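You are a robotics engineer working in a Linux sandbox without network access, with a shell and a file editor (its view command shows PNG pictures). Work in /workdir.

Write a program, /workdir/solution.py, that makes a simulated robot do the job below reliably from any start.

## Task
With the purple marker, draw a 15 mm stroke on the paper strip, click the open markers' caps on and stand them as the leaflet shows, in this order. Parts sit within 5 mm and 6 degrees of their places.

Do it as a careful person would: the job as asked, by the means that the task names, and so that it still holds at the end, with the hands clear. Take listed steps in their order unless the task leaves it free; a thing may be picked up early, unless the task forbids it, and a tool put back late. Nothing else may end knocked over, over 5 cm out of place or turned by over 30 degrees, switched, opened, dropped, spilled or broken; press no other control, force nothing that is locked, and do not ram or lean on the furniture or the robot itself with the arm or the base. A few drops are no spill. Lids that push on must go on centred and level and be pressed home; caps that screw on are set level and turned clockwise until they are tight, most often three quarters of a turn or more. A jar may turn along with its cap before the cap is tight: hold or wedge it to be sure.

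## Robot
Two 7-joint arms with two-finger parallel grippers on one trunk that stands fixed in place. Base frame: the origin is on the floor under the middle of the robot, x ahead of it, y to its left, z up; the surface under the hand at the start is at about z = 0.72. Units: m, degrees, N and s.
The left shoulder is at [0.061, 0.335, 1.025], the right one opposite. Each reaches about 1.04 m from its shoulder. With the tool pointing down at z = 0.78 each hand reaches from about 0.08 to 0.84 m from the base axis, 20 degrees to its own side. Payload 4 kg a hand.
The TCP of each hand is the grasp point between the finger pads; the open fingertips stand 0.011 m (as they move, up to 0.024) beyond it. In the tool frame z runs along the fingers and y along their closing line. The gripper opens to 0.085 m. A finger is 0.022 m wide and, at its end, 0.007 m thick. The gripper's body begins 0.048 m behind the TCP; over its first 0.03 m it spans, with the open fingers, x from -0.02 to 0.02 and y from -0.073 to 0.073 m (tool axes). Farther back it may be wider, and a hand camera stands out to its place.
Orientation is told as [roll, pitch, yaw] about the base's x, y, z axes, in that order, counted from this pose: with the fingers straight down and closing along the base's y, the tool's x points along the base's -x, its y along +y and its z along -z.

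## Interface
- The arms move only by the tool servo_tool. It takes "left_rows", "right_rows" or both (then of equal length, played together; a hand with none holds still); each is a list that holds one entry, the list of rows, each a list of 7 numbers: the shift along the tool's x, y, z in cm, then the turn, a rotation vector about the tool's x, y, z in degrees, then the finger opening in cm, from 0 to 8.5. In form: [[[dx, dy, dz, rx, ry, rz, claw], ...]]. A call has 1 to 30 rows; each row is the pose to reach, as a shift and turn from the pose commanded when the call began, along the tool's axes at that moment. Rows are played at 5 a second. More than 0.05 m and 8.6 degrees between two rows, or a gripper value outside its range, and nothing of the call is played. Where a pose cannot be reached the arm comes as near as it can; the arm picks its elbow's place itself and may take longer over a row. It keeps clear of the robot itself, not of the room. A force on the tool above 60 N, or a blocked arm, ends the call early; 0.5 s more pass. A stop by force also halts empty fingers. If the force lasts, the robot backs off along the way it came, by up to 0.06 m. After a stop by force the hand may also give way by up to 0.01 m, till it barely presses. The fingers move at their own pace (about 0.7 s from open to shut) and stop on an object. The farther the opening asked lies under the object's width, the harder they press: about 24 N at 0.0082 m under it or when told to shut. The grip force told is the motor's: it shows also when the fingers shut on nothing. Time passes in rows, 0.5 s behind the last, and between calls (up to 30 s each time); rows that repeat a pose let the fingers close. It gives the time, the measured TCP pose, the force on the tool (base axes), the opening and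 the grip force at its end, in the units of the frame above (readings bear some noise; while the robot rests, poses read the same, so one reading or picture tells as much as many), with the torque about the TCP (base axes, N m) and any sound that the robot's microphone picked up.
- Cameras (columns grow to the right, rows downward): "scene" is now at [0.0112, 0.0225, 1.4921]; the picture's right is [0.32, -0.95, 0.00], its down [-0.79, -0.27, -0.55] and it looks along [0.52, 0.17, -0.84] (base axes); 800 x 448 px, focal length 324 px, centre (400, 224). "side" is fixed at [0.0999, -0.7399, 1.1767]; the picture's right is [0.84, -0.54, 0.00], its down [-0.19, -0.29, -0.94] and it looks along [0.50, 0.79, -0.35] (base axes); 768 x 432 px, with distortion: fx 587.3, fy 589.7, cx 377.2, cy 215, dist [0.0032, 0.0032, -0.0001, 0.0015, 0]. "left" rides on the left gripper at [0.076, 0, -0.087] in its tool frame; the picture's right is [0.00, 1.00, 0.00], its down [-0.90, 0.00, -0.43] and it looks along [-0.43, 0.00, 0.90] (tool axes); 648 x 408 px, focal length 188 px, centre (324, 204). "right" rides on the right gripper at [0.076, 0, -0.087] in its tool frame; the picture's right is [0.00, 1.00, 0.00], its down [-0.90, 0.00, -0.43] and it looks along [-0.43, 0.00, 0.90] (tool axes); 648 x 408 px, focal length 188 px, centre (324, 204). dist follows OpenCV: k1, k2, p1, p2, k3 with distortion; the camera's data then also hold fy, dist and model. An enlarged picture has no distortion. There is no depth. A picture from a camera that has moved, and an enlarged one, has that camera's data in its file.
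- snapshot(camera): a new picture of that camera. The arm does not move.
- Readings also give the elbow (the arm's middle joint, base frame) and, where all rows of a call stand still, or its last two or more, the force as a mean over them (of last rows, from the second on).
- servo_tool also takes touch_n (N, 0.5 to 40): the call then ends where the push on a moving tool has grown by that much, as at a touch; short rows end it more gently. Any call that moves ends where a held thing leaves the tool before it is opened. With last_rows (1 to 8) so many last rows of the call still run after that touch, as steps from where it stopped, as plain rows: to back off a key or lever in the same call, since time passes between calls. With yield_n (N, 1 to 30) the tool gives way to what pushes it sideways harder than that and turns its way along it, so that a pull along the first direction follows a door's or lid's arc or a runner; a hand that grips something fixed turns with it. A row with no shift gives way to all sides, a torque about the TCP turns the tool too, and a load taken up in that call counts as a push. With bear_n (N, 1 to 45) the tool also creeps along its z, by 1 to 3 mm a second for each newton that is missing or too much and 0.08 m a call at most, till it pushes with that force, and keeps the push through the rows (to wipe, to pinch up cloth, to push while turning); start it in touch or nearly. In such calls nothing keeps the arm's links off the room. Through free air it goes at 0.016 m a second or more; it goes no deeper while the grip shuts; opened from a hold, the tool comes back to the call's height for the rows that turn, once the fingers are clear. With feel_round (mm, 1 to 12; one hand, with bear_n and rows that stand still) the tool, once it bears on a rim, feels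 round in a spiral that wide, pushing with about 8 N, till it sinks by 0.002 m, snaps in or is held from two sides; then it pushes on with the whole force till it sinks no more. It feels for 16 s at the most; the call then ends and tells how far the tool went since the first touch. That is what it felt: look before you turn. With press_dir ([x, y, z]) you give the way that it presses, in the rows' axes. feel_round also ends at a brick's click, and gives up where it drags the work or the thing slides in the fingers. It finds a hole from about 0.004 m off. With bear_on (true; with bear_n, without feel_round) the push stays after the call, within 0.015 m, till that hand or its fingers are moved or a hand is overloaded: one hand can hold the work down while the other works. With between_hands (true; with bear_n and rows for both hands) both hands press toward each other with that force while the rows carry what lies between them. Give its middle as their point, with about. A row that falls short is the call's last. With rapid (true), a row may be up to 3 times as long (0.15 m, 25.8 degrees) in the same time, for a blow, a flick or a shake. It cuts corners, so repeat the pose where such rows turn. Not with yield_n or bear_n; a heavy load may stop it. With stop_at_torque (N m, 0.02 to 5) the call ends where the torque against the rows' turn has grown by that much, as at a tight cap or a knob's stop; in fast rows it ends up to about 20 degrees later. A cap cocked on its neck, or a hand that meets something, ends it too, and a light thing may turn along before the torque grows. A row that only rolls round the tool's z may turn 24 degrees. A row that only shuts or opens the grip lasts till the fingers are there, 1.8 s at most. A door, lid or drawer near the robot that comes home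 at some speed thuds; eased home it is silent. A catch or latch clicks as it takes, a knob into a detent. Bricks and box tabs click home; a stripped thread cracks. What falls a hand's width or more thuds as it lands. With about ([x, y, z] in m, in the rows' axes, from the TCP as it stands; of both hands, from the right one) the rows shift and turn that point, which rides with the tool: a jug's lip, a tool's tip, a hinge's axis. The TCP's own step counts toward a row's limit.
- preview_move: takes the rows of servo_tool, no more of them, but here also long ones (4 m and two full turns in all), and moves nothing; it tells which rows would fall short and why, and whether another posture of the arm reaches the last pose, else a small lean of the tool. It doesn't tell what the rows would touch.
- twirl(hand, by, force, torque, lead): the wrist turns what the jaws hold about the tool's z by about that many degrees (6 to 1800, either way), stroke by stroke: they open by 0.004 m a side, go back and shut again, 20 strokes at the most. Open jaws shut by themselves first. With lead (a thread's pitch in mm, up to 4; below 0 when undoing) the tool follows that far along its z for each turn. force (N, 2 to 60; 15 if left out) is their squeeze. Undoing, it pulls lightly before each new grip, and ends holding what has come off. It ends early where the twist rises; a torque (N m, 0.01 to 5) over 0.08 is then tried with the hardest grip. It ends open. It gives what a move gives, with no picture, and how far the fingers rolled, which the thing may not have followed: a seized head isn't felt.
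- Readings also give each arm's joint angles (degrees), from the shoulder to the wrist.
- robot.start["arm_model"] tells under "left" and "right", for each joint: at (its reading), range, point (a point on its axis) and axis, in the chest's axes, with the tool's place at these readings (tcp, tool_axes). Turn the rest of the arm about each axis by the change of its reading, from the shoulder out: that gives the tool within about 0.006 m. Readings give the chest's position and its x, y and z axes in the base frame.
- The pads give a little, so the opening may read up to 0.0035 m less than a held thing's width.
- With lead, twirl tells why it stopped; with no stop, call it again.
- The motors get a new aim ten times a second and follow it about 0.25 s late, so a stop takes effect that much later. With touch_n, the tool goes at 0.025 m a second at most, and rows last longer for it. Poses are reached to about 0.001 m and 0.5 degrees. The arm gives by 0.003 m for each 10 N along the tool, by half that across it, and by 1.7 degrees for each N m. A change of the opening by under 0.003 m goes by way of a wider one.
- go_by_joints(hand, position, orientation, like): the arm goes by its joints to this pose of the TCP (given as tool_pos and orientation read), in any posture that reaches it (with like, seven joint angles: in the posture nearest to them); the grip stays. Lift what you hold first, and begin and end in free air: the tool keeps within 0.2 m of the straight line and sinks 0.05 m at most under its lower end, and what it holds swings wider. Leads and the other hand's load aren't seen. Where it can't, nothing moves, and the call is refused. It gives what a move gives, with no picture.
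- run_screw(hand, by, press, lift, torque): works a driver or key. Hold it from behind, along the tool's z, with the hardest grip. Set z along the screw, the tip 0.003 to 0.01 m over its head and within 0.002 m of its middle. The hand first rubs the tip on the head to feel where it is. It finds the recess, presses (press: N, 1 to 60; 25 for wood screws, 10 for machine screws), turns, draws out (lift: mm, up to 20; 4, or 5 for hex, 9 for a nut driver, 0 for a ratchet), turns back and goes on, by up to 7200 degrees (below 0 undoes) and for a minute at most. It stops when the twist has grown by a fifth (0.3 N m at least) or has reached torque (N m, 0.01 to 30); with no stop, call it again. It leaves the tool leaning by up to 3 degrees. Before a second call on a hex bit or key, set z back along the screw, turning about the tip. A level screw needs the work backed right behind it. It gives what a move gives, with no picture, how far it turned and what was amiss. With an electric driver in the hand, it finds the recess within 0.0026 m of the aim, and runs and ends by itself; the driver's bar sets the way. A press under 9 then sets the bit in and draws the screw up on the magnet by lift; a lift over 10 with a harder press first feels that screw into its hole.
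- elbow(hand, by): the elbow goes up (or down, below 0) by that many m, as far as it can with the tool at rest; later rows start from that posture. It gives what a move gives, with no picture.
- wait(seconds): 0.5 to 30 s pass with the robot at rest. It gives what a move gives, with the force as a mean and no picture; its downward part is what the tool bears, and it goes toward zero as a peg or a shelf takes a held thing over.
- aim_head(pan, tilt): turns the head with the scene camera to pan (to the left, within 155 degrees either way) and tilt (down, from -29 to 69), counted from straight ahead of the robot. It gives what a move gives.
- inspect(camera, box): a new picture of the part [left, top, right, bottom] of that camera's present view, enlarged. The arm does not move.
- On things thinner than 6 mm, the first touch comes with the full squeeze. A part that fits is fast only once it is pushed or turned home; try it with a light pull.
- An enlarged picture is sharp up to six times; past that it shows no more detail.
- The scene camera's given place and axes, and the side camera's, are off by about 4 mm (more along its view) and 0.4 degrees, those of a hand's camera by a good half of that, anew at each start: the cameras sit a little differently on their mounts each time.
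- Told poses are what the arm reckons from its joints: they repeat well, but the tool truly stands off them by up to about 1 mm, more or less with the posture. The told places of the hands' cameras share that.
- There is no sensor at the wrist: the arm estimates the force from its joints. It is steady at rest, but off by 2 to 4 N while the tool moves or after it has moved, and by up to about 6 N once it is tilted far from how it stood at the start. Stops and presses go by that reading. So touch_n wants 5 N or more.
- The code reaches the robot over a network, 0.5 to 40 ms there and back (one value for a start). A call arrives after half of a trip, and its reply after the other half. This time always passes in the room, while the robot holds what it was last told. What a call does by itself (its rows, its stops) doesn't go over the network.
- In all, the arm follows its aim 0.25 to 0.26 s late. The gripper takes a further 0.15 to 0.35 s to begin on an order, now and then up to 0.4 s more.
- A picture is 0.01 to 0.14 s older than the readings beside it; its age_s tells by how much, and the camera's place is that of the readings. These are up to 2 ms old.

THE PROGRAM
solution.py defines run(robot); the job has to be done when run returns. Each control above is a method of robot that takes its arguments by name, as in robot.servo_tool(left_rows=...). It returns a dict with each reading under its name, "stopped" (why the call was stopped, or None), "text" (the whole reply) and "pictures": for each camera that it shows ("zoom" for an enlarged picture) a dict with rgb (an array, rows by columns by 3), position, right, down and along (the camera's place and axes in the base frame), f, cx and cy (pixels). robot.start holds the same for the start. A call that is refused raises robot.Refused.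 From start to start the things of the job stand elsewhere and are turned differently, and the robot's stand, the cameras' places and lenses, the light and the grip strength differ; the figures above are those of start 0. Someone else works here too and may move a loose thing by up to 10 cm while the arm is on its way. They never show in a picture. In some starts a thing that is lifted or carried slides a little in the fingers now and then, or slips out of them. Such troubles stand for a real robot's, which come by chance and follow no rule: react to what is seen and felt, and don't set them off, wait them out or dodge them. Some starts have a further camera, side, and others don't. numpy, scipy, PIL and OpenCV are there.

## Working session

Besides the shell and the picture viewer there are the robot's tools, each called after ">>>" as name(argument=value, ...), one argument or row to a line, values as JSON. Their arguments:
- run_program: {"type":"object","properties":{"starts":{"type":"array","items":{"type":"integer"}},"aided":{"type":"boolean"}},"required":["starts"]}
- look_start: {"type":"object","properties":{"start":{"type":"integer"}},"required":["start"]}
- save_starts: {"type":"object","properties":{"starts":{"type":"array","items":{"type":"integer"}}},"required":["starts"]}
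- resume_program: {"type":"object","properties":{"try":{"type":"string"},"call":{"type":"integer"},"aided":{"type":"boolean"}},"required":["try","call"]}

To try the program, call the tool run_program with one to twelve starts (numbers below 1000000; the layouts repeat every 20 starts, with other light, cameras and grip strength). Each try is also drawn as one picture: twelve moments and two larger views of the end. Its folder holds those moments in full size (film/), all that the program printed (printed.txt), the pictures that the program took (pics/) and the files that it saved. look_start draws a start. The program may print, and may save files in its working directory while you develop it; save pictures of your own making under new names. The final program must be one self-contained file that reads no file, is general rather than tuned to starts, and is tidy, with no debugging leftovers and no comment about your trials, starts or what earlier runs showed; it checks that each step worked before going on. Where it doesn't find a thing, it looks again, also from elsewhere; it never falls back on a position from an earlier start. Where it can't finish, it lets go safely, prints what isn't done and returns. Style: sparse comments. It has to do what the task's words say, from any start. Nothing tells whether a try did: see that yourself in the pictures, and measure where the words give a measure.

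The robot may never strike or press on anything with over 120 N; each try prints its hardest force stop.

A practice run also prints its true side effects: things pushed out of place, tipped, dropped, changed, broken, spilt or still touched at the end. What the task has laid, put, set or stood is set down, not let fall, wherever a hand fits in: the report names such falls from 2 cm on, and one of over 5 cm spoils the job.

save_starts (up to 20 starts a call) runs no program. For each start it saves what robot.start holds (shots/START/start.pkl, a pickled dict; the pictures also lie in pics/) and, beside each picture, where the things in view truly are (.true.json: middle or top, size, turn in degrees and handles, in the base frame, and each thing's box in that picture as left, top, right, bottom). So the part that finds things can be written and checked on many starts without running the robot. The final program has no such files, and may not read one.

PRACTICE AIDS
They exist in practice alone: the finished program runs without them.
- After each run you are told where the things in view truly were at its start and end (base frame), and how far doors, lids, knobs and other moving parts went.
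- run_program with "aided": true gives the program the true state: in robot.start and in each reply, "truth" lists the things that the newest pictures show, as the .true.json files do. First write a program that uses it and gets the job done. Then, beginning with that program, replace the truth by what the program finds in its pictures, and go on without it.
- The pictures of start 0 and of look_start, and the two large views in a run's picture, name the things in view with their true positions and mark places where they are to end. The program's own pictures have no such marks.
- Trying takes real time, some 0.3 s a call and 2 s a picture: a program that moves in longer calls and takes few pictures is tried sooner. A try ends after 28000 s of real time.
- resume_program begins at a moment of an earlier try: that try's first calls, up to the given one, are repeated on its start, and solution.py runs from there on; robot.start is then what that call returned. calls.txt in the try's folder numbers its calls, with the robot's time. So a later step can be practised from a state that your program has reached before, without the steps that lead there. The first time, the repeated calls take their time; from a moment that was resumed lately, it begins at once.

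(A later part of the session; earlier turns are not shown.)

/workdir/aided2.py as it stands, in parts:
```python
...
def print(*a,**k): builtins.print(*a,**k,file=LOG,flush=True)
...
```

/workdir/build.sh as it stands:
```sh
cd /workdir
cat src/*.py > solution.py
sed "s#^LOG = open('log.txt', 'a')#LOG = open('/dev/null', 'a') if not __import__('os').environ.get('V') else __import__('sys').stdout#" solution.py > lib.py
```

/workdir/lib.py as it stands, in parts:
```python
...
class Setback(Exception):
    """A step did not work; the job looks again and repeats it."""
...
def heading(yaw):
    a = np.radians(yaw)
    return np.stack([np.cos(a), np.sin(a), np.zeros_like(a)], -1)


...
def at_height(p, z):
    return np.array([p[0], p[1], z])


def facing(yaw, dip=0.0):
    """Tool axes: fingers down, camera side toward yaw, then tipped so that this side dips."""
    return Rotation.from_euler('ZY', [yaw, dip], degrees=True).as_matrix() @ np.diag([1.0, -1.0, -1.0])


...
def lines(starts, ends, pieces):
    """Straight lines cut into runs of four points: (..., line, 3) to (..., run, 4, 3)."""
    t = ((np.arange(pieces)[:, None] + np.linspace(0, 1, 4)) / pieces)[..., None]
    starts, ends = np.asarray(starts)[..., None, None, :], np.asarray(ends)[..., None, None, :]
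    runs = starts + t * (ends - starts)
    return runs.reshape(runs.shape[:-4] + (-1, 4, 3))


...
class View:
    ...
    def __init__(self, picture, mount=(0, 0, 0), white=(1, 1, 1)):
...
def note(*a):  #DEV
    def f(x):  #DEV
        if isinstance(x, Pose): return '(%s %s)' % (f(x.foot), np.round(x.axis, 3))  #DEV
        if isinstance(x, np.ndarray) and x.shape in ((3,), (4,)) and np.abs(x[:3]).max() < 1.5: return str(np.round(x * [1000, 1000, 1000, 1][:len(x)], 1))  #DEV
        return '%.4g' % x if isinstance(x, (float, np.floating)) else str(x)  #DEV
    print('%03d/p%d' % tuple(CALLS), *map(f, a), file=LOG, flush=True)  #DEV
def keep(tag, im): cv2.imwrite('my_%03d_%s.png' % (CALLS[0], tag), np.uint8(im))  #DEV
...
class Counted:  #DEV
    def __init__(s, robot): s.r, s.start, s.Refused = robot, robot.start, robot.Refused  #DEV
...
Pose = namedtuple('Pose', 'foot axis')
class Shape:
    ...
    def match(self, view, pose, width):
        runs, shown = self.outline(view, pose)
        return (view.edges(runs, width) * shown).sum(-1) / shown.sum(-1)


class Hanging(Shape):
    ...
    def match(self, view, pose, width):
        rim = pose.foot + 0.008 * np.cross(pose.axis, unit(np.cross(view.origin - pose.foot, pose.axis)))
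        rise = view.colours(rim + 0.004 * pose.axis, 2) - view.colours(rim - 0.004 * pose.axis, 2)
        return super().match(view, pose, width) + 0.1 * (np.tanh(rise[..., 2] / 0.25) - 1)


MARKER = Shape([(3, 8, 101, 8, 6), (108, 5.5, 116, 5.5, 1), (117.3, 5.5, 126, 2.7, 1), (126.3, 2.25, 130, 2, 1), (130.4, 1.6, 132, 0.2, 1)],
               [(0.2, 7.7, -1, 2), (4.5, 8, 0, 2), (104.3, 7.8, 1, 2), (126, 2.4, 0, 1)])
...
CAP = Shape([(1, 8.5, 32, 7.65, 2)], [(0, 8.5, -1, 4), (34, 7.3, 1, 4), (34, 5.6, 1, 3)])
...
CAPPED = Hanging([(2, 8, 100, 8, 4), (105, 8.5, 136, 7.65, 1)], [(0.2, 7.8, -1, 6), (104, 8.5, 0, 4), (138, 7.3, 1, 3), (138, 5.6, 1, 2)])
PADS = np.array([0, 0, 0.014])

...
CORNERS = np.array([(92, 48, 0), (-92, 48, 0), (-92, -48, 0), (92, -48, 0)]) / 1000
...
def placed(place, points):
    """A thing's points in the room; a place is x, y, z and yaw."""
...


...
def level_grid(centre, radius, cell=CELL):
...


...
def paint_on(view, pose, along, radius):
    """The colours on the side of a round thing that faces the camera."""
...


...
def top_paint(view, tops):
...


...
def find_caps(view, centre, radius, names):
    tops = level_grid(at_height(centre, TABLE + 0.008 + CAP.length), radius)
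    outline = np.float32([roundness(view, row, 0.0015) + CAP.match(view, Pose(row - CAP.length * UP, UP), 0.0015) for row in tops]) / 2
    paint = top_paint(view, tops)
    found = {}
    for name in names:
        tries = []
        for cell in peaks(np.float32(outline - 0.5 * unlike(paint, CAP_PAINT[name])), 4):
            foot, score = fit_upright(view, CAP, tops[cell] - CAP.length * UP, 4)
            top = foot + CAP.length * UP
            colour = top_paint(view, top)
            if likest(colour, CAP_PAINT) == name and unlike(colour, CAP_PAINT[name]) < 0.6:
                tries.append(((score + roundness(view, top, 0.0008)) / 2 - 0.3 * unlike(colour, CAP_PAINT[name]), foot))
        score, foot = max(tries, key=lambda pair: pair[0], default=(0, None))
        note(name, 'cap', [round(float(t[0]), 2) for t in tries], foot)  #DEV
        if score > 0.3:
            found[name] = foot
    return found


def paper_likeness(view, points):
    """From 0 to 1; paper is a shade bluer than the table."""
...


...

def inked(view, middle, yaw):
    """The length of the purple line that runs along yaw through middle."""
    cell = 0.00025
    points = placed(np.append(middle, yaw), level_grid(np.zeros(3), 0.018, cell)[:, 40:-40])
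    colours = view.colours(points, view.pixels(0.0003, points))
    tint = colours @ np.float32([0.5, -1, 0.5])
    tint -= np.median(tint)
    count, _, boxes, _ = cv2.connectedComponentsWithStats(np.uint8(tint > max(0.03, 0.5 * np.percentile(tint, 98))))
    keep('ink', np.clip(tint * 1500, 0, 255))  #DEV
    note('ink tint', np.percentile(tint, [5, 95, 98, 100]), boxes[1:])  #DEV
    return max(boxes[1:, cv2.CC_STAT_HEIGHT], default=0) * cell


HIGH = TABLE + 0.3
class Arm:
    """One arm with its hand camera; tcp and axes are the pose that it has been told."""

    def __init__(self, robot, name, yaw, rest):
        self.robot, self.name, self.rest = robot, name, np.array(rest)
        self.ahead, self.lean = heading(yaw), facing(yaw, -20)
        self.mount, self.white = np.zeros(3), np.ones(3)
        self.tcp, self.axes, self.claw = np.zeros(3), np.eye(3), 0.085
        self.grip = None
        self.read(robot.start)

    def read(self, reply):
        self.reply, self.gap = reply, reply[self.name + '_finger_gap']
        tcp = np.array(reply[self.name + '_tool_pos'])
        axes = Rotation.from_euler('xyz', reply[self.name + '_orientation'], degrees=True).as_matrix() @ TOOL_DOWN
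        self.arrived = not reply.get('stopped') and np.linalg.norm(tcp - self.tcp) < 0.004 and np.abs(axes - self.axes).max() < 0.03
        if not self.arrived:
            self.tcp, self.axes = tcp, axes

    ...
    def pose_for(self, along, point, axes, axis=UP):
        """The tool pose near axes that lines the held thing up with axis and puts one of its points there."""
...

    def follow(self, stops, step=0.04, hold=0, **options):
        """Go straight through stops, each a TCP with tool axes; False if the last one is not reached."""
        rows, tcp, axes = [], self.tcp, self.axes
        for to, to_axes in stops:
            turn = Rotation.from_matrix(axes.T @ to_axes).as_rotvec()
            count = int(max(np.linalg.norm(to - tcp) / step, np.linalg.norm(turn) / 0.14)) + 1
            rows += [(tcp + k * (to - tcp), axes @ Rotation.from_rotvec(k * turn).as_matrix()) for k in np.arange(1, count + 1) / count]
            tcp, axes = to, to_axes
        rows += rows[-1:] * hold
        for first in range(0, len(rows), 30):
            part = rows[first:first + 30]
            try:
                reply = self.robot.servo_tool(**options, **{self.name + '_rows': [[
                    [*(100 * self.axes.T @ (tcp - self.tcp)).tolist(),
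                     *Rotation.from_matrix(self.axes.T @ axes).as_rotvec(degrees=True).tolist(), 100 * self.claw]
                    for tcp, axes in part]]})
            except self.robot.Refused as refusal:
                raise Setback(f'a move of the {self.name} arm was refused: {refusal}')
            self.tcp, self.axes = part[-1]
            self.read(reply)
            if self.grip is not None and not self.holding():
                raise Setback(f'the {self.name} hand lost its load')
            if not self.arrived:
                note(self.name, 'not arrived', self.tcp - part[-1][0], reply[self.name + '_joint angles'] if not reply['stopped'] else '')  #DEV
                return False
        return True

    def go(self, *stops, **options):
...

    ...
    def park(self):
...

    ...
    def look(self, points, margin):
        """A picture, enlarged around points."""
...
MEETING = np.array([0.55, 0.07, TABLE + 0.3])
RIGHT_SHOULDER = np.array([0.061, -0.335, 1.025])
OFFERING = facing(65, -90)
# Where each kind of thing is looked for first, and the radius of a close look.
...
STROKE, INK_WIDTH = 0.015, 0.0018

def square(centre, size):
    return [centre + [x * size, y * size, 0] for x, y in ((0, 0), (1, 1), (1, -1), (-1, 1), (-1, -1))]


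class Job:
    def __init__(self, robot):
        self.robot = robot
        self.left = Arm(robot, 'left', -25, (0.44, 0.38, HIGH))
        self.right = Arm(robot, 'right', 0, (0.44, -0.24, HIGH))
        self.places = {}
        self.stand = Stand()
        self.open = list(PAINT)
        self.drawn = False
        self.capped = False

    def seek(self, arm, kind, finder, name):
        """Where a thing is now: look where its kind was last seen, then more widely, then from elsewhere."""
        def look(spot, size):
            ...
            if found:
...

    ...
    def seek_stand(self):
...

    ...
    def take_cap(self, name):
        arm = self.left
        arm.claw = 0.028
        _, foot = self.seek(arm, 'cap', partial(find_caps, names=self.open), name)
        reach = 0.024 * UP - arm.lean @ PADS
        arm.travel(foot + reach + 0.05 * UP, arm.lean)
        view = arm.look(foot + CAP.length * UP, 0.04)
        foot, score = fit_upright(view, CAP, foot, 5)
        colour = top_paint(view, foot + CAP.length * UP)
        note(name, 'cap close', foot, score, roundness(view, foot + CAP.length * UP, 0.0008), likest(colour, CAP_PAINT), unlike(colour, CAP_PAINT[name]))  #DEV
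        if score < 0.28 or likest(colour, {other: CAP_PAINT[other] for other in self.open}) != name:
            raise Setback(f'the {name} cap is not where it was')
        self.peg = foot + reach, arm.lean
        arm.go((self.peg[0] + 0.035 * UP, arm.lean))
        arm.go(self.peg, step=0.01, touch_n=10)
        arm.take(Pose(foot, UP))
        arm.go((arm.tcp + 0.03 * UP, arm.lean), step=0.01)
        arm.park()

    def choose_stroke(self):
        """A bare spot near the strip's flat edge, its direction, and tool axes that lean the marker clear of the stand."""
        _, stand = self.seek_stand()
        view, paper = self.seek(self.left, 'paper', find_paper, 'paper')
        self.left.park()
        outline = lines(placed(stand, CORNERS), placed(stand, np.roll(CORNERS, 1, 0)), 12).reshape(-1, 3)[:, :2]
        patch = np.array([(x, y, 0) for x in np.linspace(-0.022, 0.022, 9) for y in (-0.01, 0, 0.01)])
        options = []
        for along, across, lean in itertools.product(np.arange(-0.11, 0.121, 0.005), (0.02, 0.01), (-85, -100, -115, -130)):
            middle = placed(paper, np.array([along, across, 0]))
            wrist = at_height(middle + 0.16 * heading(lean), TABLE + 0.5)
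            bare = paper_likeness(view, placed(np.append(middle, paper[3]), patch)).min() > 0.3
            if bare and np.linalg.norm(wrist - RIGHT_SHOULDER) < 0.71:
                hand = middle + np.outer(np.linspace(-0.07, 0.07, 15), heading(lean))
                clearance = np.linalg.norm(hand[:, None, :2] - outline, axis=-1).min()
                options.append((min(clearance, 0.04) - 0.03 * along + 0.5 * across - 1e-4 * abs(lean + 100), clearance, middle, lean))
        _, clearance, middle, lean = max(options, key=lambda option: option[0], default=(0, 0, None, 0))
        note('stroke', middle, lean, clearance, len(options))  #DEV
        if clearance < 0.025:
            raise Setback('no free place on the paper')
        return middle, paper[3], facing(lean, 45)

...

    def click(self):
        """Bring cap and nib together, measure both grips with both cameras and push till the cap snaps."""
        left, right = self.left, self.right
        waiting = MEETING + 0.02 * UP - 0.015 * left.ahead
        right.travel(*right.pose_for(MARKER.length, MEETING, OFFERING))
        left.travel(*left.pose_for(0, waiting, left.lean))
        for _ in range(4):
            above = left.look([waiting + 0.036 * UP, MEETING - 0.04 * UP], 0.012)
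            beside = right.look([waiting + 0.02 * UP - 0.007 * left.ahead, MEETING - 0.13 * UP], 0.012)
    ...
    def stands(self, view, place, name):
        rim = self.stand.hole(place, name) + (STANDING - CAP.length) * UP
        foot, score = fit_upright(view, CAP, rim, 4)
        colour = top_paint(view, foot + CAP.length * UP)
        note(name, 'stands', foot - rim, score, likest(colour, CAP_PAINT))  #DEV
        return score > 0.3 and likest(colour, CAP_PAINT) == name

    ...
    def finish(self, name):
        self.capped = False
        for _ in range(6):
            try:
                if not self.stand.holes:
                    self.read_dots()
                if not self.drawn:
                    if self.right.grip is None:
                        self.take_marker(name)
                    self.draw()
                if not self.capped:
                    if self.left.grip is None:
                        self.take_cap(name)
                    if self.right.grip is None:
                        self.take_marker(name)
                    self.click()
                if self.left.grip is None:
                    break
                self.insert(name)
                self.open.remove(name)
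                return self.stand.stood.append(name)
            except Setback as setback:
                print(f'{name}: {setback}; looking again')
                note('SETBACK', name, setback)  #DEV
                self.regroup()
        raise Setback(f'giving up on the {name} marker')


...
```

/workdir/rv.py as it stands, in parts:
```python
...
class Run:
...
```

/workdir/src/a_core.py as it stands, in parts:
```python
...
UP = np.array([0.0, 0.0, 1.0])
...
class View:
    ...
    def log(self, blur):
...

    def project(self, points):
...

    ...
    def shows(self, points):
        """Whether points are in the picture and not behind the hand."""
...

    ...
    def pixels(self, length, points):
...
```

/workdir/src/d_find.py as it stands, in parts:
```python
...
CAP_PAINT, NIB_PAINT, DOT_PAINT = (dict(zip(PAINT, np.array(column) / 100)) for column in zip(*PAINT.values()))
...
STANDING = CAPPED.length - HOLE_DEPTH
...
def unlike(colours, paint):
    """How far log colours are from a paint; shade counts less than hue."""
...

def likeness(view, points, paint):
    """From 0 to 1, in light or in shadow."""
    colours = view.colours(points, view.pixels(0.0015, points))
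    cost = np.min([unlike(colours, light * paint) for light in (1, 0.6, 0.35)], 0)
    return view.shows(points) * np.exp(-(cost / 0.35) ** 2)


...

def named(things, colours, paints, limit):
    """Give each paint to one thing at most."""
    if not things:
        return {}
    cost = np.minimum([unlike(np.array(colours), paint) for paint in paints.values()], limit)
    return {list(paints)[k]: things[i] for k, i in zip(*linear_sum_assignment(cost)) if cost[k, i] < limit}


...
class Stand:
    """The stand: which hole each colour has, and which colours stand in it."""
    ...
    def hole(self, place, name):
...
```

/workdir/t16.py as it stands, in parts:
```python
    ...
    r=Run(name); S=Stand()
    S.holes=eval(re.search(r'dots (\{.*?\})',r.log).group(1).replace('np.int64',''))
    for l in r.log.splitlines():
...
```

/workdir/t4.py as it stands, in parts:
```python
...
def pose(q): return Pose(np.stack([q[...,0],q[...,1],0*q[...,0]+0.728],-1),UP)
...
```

View /workdir/tmp/a.png

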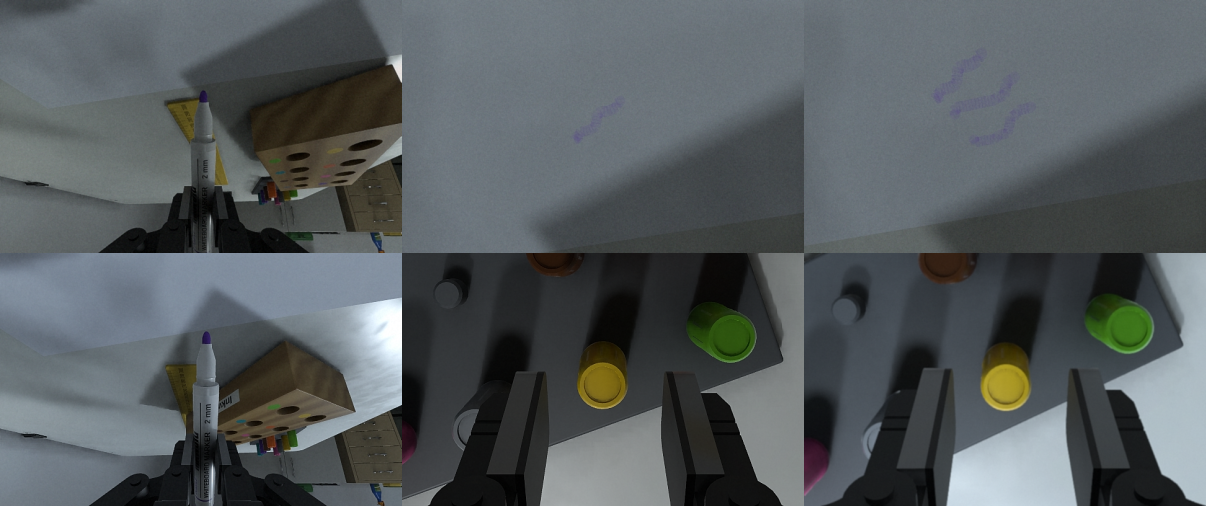

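```bash
cd /workdir && cat > t18.py <<'E'
from rv import *
np.set_printoptions(suppress=True,linewidth=200,precision=2)
for d in sorted(glob.glob('runs/01[78]_*')):
    r=Run(d); seen=set()
    for m in re.finditer(r'/p(\d+) (\w+) cap close \[(.*?)\] (\S+) (\S+) (\w+) (\S+)',r.log):
        if m.group(2) in seen: continue
        seen.add(m.group(2))
        if m.group(2)!='yellow' and float(m.group(7))<0.3: continue
        v=r(int(m.group(1))); f=np.array(m.group(3).split(),float)/1000
        c=top_paint(v,f+CAP.length*UP); s=paint_on(v,Pose(f,UP),[0.015,0.02,0.025],0.008).mean(0)
        print(d[-3:],m.group(2),m.group(6),m.group(7),'top',(np.exp(c)*100).round(),'side',(np.exp(s)*100).round(),'raw',v.raw[tuple(v.project(f+CAP.length*UP).astype(int)[::-1])],'p90',np.percentile(v.raw.mean(-1),[50,90,99]))
E
python3 t18.py
```

```text
106 yellow yellow 0.4532 top [94. 76. 14.] side [38. 29.  5.] raw [164 138  26] p90 [ 57.   170.67 181.33]
106 orange orange 0.3926 top [97. 43. 16.] side [59. 29. 16.] raw [138  60  20] p90 [ 61.33 141.   151.  ]
113 yellow yellow 0.3137 top [96. 79. 12.] side [38. 30.  6.] raw [168 148  18] p90 [ 62.33 180.   192.33]
113 orange orange 0.3472 top [100.  45.  15.] side [61. 31. 20.] raw [185  85  25] p90 [ 80. 189. 197.]
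200 yellow yellow 0.5135 top [98. 80. 16.] side [38. 31.  7.] raw [167 143  26] p90 [ 62.67 170.   196.67]
200 orange orange 0.4646 top [101.  46.  19.] side [62. 31. 18.] raw [165  75  29] p90 [ 77.33 165.33 170.33]
200 brown brown 0.3179 top [45. 30. 22.] side [30. 23. 20.] raw [65 44 32] p90 [ 61.   147.33 159.33]
201 yellow orange 0.5943 top [94. 76. 18.] side [34. 27.  6.] raw [132 111  22] p90 [ 47.33 138.67 159.33]
202 yellow yellow 0.5126 top [99. 80. 16.] side [34. 27.  6.] raw [124 110  20] p90 [ 44.   128.33 142.  ]
202 orange orange 0.4227 top [101.  44.  17.] side [59. 30. 19.] raw [126  59  21] p90 [ 60.   130.67 137.33]
202 brown brown 0.3154 top [46. 31. 23.] side [32. 26. 22.] raw [53 37 28] p90 [ 49.33 120.67 134.  ]
203 yellow lime 0.7159 top [96. 80. 22.] side [36. 28.  6.] raw [173 154  41] p90 [ 67.67 188.67 214.67]
206 yellow yellow 0.457 top [96. 80. 15.] side [36. 27.  5.] raw [172 153  27] p90 [ 66.67 188.33 202.33]
206 orange orange 0.4251 top [99. 45. 17.] side [60. 29. 15.] raw [182  87  33] p90 [ 88.   191.33 198.  ]
208 yellow orange 0.5747 top [95. 78. 18.] side [39. 31.  5.] raw [145 131  24] p90 [ 59.   165.   183.67]
209 yellow orange 0.561 top [96. 79. 17.] side [35. 28.  6.] raw [156 138  28] p90 [ 56.33 165.   182.33]
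```

```bash
cd /workdir && python3 - <<'E'
p='src/d_find.py'; s=open(p).read()
a=s.index('def likeness'); b=s.index('def named')
s=s[:a]+'''def unlike_in_any_light(colours, paint):
    """The same for a surface that may lie in shadow or catch a gloss."""
    return np.min([unlike(colours, light * (paint + gloss)) for light in (1, 0.6, 0.35) for gloss in (0, 0.06, 0.12)], 0)


def likeness(view, points, paint):
    """From 0 to 1."""
    colours = view.colours(points, view.pixels(0.0015, points))
    return view.shows(points) * np.exp(-(unlike_in_any_light(colours, paint) / 0.3) ** 2)


def likest(colour, paints):
    return min(paints, key=lambda name: unlike(colour, paints[name]))


def is_cap(colour, name):
    cost = {other: unlike_in_any_light(colour, paint) for other, paint in CAP_PAINT.items()}
    return cost[name] < min(0.3, min(cost.values()) + 0.05)


'''+s[b:]
open(p,'w').write(s)
E
sh build.sh; cat > t18.py <<'E'
from rv import *
np.set_printoptions(suppress=True,linewidth=200,precision=2)
R={}
for d in sorted(glob.glob('runs/01[78]_*')):
    r=Run(d); seen=set()
    def add(k,name,c):
        cost={o:float(unlike_in_any_light(c,p)) for o,p in CAP_PAINT.items()}
        own=cost.pop(name); o=min(cost,key=cost.get); R.setdefault((k,name),[]).append((round(own,2),round(cost[o],2),o))
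    for m in re.finditer(r'/p(\d+) (\w+) cap close \[(.*?)\]',r.log):
        if m.group(2) in seen: continue
        seen.add(m.group(2))
        v=r(int(m.group(1))); f=np.array(m.group(3).split(),float)/1000
        add('close',m.group(2),top_paint(v,f+CAP.length*UP))
    for m in re.finditer(r'/p(\d+) (\w+) cap \[.*?\] \[(.*?)\]',r.log):
        if int(m.group(1))>30: continue
        v=r(int(m.group(1))); f=np.array(m.group(3).split(),float)/1000
        add('survey',m.group(2),top_paint(v,f+CAP.length*UP))
    S=Stand(); h=re.search(r'dots (\{.*?\})',r.log)
    S.holes=eval(h.group(1).replace('np.int64',''))
    for l in r.log.splitlines():
        m=re.match(r'\d+/p(\d+) (\w+ hole|stand) \[(.*?)\]',l)
        if m: pl=np.array(m.group(3).split(),float)/[1000,1000,1000,1]
        m=re.match(r'\d+/p(\d+) (\w+) stands \[(.*?)\]',l)
        if m and not ('113' in d and m.group(2)=='brown'):
            v=r(int(m.group(1))); add('stands',m.group(2),top_paint(v,S.hole(pl,m.group(2))+STANDING*UP+np.array(m.group(3).split(),float)/1000))
for k,v in sorted(R.items()):
    print(k,len(v),'max own',max(x[0] for x in v),'worst margin',min(v,key=lambda x:x[1]-x[0]))
E
python3 t18.py
```

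```text
('close', 'brown') 5 max own 0.08 worst margin (0.08, 0.41, 'pink')
('close', 'grey') 4 max own 0.02 worst margin (0.02, 0.37, 'pink')
('close', 'lime') 5 max own 0.06 worst margin (0.06, 0.6, 'yellow')
('close', 'orange') 5 max own 0.12 worst margin (0.12, 0.45, 'yellow')
('close', 'pink') 5 max own 0.17 worst margin (0.16, 0.52, 'purple')
('close', 'purple') 9 max own 0.1 worst margin (0.04, 0.5, 'pink')
('close', 'teal') 5 max own 0.09 worst margin (0.09, 0.92, 'grey')
('close', 'yellow') 9 max own 0.19 worst margin (0.19, 0.37, 'orange')
('stands', 'brown') 7 max own 0.09 worst margin (0.08, 0.25, 'orange')
('stands', 'grey') 7 max own 0.07 worst margin (0.07, 0.37, 'pink')
('stands', 'lime') 8 max own 0.15 worst margin (0.15, 0.52, 'yellow')
('stands', 'orange') 8 max own 0.13 worst margin (0.12, 0.41, 'yellow')
('stands', 'pink') 8 max own 0.23 worst margin (0.21, 0.51, 'brown')
('stands', 'purple') 12 max own 0.08 worst margin (0.08, 0.56, 'pink')
('stands', 'teal') 8 max own 0.36 worst margin (0.21, 1.11, 'grey')
('stands', 'yellow') 8 max own 0.24 worst margin (0.13, 0.4, 'orange')
('survey', 'brown') 40 max own 0.12 worst margin (0.08, 0.2, 'orange')
('survey', 'grey') 40 max own 0.25 worst margin (0.25, 0.37, 'pink')
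('survey', 'lime') 40 max own 0.17 worst margin (0.17, 0.5, 'yellow')
('survey', 'orange') 40 max own 0.21 worst margin (0.21, 0.43, 'yellow')
('survey', 'pink') 40 max own 0.23 worst margin (0.23, 0.55, 'purple')
('survey', 'purple') 18 max own 0.11 worst margin (0.1, 0.61, 'pink')
('survey', 'teal') 40 max own 0.46 worst margin (0.3, 1.27, 'grey')
('survey', 'yellow') 40 max own 0.43 worst margin (0.16, 0.62, 'orange')
```

```bash
cd /workdir && python3 - <<'E'
p='src/d_find.py'; s=open(p).read()
a=s.index('def is_cap'); b=s.index('def named')
s=s[:a]+'''def is_cap(colour, name):
    cost = {other: unlike_in_any_light(colour, paint) for other, paint in CAP_PAINT.items()}
    return cost[name] <= min(0.55, *cost.values())


'''+s[b:]
s=s.replace("if likest(colour, CAP_PAINT) == name and unlike(colour, CAP_PAINT[name]) < 0.6:","if is_cap(colour, name):")
a=s.index('def inked')
s=s[:a]+'''def inked(view, middle):
    """The length of the purple line near middle."""
    cell = 0.00025
    points = level_grid(middle, 0.02, cell)
    tint = view.colours(points, view.pixels(0.0003, points)) @ np.float32([0.5, -1, 0.5])
    tint -= np.median(tint)
    blots, _ = cv2.findContours(np.uint8(tint > max(0.03, 0.5 * np.percentile(tint, 99))), cv2.RETR_EXTERNAL, cv2.CHAIN_APPROX_NONE)
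    keep('ink', np.clip(tint * 1500, 0, 255))  #DEV
    note('tint', np.percentile(tint, [5, 95, 99, 100]).round(3).tolist(), [np.round(cv2.minAreaRect(b)[1]).tolist() for b in blots][:6])  #DEV
    return cell * max((max(cv2.minAreaRect(blot)[1]) + 1 for blot in blots), default=0)
'''
open(p,'w').write(s)

p='src/f_arm.py'; s=open(p).read()
s=s.replace("""        self.arrived = not reply.get('stopped') and np.linalg.norm(tcp - self.tcp) < 0.004 and np.abs(axes - self.axes).max() < 0.03
        if not self.arrived:
""","""        off = max(np.linalg.norm(tcp - self.tcp), 0.13 * np.abs(axes - self.axes).max())
        self.arrived = not reply.get('stopped') and off < 0.01
        if not self.arrived or off > 0.004:
""")
s=s.replace("""    def __init__(self, robot, name, yaw, rest):
        self.robot, self.name, self.rest = robot, name, np.array(rest)
""","""    def __init__(self, robot, name, yaw, rest, shoulder):
        self.robot, self.name, self.rest, self.shoulder = robot, name, np.array(rest), np.array(shoulder)
""")
s=s.replace("""    def follow(self""","""    def reaches(self, tcp, axes):
        \"\"\"Whether the arm can travel to this pose.\"\"\"
        return np.linalg.norm(at_height(tcp, HIGH) - 0.28 * axes[:, 2] - self.shoulder) < 0.71

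    def follow(self""")
open(p,'w').write(s)

p='src/g_job.py'; s=open(p).read()
s=s.replace("RIGHT_SHOULDER = np.array([0.061, -0.335, 1.025])\n","")
s=s.replace("(0.44, 0.38, HIGH))","(0.44, 0.38, HIGH), (0.061, 0.335, 1.025))").replace("(0.44, -0.24, HIGH))","(0.44, -0.24, HIGH), (0.061, -0.335, 1.025))")
s=s.replace("if score < 0.28 or likest(colour, {other: CAP_PAINT[other] for other in self.open}) != name:","if score < 0.33 or not is_cap(colour, name):")
s=s.replace("return score > 0.3 and likest(colour, CAP_PAINT) == name","return score > 0.28 and is_cap(colour, name)")
a=s.index('    def choose_stroke'); b=s.index('    def click')
s=s[:a]+'''    def plan_stroke(self):
        """The stroke's middle and direction, the marker's lean, and a spot to hold the strip if the stand leaves one free."""
        left, right = self.left, self.right
        _, place = self.seek_stand()
        view, paper = self.seek(left, 'paper', find_paper, 'paper')
        stand = placed(place, lines(CORNERS, np.roll(CORNERS, 1, 0), 12)).reshape(-1, 3)
        patch = np.array([(x, y, 0) for x in np.linspace(-1, 1, 9) for y in (-1, 0, 1)])

        def bare(spot, size):
            return paper_likeness(view, placed(np.append(spot, paper[3]), patch * [size, 0.01, 0])).min() > 0.3

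        spots = placed(paper, np.array([(x, y, 0) for x in np.arange(-0.13, 0.131, 0.01) for y in (0.02, 0.005)]))
        holds = [spot for spot in spots if bare(spot, 0.01) and apart(spot[None], stand) > 0.05 and left.reaches(spot, left.lean)]
        options = []
        for middle, lean in itertools.product([spot for spot in spots if bare(spot, 0.025)], (-85, -100, -115, -130)):
            hand = middle + np.outer(np.linspace(-0.07, 0.16, 24), heading(lean))
            room = apart(hand[:15], stand)
            if room > 0.025 and right.reaches(middle - 0.04 * heading(lean), facing(lean, 45)):
                free = [spot for spot in holds if apart(hand, spot + np.outer([-0.09, -0.04, 0, 0.05], left.ahead)) > 0.1]
                hold = min(free, key=lambda spot: np.linalg.norm(spot - middle), default=None)
                span = 0.5 if hold is None else np.linalg.norm(hold - middle)
                merit = min(room, 0.04) - 0.1 * span + 0.3 * (middle - paper[:3]) @ heading(paper[3] + 90) - 1e-4 * abs(lean + 100)
                options.append((merit, middle, lean, hold))
        if not options:
            raise Setback('no free place on the paper')
        _, middle, lean, hold = max(options, key=lambda option: option[0])
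        way = heading(paper[3])
        note('stroke', middle, lean, 'hold', hold, len(options), len(holds))  #DEV
        # The stroke leads away from what holds the strip, so that the strip stays taut.
        return middle, way * np.sign((middle - (place[:3] if hold is None else hold)) @ way), facing(lean, 45), hold

    def hold_paper(self, spot):
        arm = self.left
        arm.claw = 0
        tcp = spot - arm.lean @ FINGERTIPS
        arm.travel(tcp + 0.04 * UP, arm.lean)
        arm.follow([(tcp + 0.006 * UP, arm.lean)], step=0.005, touch_n=8)
        arm.follow([(arm.tcp, arm.axes)], hold=8, bear_n=7, bear_on=True, press_dir=(-UP @ arm.axes).tolist())
        note('hold', np.array(arm.reply['left_tool_pos']) - tcp, arm.reply['left_contact_force'], arm.reply['text'][:300])  #DEV

    def draw(self):
        arm = self.right
        middle, way, axes, hold = self.plan_stroke()
        if hold is None:
            self.left.park()
        else:
            self.hold_paper(hold)

        def nib_at(point):
            return arm.pose_for(MARKER.length, point, axes, axes[:, 0])

        start, travel = middle - STROKE / 2 * way, STROKE + 0.001
        arm.travel(*nib_at(start + 0.09 * UP))
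        arm.go(nib_at(start + 0.035 * UP), step=0.01, touch_n=8)
        if paper_likeness(arm.look(middle, 0.03), middle + np.outer(np.linspace(-0.015, 0.015, 7), way)).mean() < 0.5:
            raise Setback('the paper is not where it was')
        for press in (0.001, 0.0015, 0.002, 0.003):
            if arm.follow([nib_at(start + 0.012 * UP)], step=0.003, touch_n=6) and arm.follow([nib_at(start - 0.012 * UP)], step=0.001, touch_n=5):
                raise Setback('the nib does not meet the paper')
            down = arm.tcp - press * UP
            note('touch', arm.tcp - nib_at(start)[0], arm.reply['right_contact_force'], arm.reply['left_contact_force'])  #DEV
            arm.go((down, arm.axes), (down + travel * way, arm.axes), step=0.002, hold=2)
            note('end', np.array(arm.reply['right_tool_pos']) - arm.tcp, arm.reply['right_contact_force'], arm.reply['left_contact_force'])  #DEV
            arm.go((arm.tcp + 0.012 * UP, arm.axes), nib_at(start + 0.035 * UP), step=0.006)
            length = inked(arm.look(middle, 0.03), middle) - INK_WIDTH
            note('drawn', press, length)  #DEV
            self.drawn = length > STROKE - 0.0005
            if self.drawn:
                arm.park()
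                return self.left.park()
            if length > 0.7 * STROKE:
                travel += min(STROKE + 0.0005 - length, 0.002)
        raise Setback('the stroke is too short')

'''+s[b:]
s=s.replace("def square(",'''def apart(these, those):
    """The least distance between two sets of points, seen from above."""
    return np.linalg.norm(these[:, None, :2] - those[:, :2], axis=-1).min()


def square(''')
s=s.replace("                    self.draw()\n","                    self.draw()\n                    if STOP == 'draw': raise SystemExit  #DEV\n")
s=s.replace("    except Setback as setback:\n        print(setback)\n","    except SystemExit: pass  #DEV\n    except Setback as setback:\n        print(setback)\n")
open(p,'w').write(s)
p='src/c_shapes.py'; s=open(p).read()
s=s.replace("PADS = np.array([0, 0, 0.014])","PADS, FINGERTIPS = np.array([0, 0, 0.014]), np.array([0, 0, 0.024])")
open(p,'w').write(s)
p='src/b0_dev.py'; s=open(p).read()
s=s.replace("CALLS = ","STOP = 'draw'  #DEV\nCALLS = ")
open(p,'w').write(s)
E
sh build.sh; cat > t19.py <<'E'
from rv import *
import lib
lib.note=lambda *a: print(*[np.round(x*1000).astype(int) if isinstance(x,np.ndarray) else x for x in a])
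class Fake: pass
for d in sorted(glob.glob('runs/018_*')):
    r=Run(d); j=Job.__new__(Job)
    for n,y,sh in (('left',-25,.335),('right',0,-.335)):
        a=Arm.__new__(Arm); a.shoulder=np.array([.061,sh,1.025]); a.ahead,a.lean=heading(y),facing(y,-20); setattr(j,n,a)
    st=np.array(re.search(r'/p9 stand \[(.*?)\]',r.log).group(1).split(),float)/[1000,1000,1000,1]
    pa=np.array(re.search(r'/p11 paper \[(.*?)\]',r.log).group(1).split(),float)/[1000,1000,1000,1]
    j.seek_stand=lambda:(None,st); j.seek=lambda *a:(r(11),pa)
    t=time.time(); print(d[-3:],end=' '); j.plan_stroke()
E
python3 t19.py
```

```text
200 stroke [708  88 721] -100 hold None 77 26
201 stroke [ 721 -110  721] -100 hold None 65 0
202 stroke [741  92 721] -115 hold [571 101 721] 32 48
203 stroke [774  40 721] -130 hold [574  40 721] 26 13
204 stroke [704 -10 721] -100 hold [544 -10 721] 109 37
205 stroke [718  38 721] -100 hold [558  23 721] 92 35
206 stroke [752 -58 721] -100 hold None 29 0
207 stroke [706  40 721] -100 hold [546  40 721] 159 43
208 stroke [688 -58 721] -100 hold [528 -73 721] 119 33
209 stroke [778  -2 721] -115 hold [608  -2 721] 138 31
```

```bash
cd /workdir && python3 - <<'E'
p='src/g_job.py'; s=open(p).read()
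s=s.replace("""        spots = placed(paper, np.array([(x, y, 0) for x in np.arange(-0.13, 0.131, 0.01) for y in (0.02, 0.005)]))
        holds = [spot for spot in spots if bare(spot, 0.01) and apart(spot[None], stand) > 0.05 and left.reaches(spot, left.lean)]
""","""        spots = placed(paper, np.array([[(x, y, 0) for x in np.arange(-0.13, 0.131, 0.01)] for y in (0.02, 0.005, -0.01, -0.022)]))
        holds = [spot for spot in np.vstack(spots) if bare(spot, 0.008) and apart(spot[None], stand) > 0.042 and left.reaches(spot, left.lean)]
""")
s=s.replace("[spot for spot in spots if bare(spot, 0.025)]","[spot for spot in np.vstack(spots[:2]) if bare(spot, 0.025)]")
open(p,'w').write(s)
E
sh build.sh; python3 t19.py
```

```text
200 stroke [668  88 721] -100 hold [508  58 721] 77 80
201 stroke [ 751 -108  721] -100 hold [ 593 -147  721] 65 10
202 stroke [741  92 721] -115 hold [571 101 721] 32 92
203 stroke [554  40 721] -85 hold [744  10 721] 26 39
204 stroke [704 -10 721] -100 hold [544 -10 721] 109 74
205 stroke [708  38 721] -100 hold [548  23 721] 92 79
206 stroke [752 -58 721] -100 hold None 29 0
207 stroke [706  40 721] -100 hold [546  40 721] 159 83
208 stroke [678 -58 721] -100 hold [518 -73 721] 119 73
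209 stroke [778  -2 721] -115 hold [608  -2 721] 138 58
```

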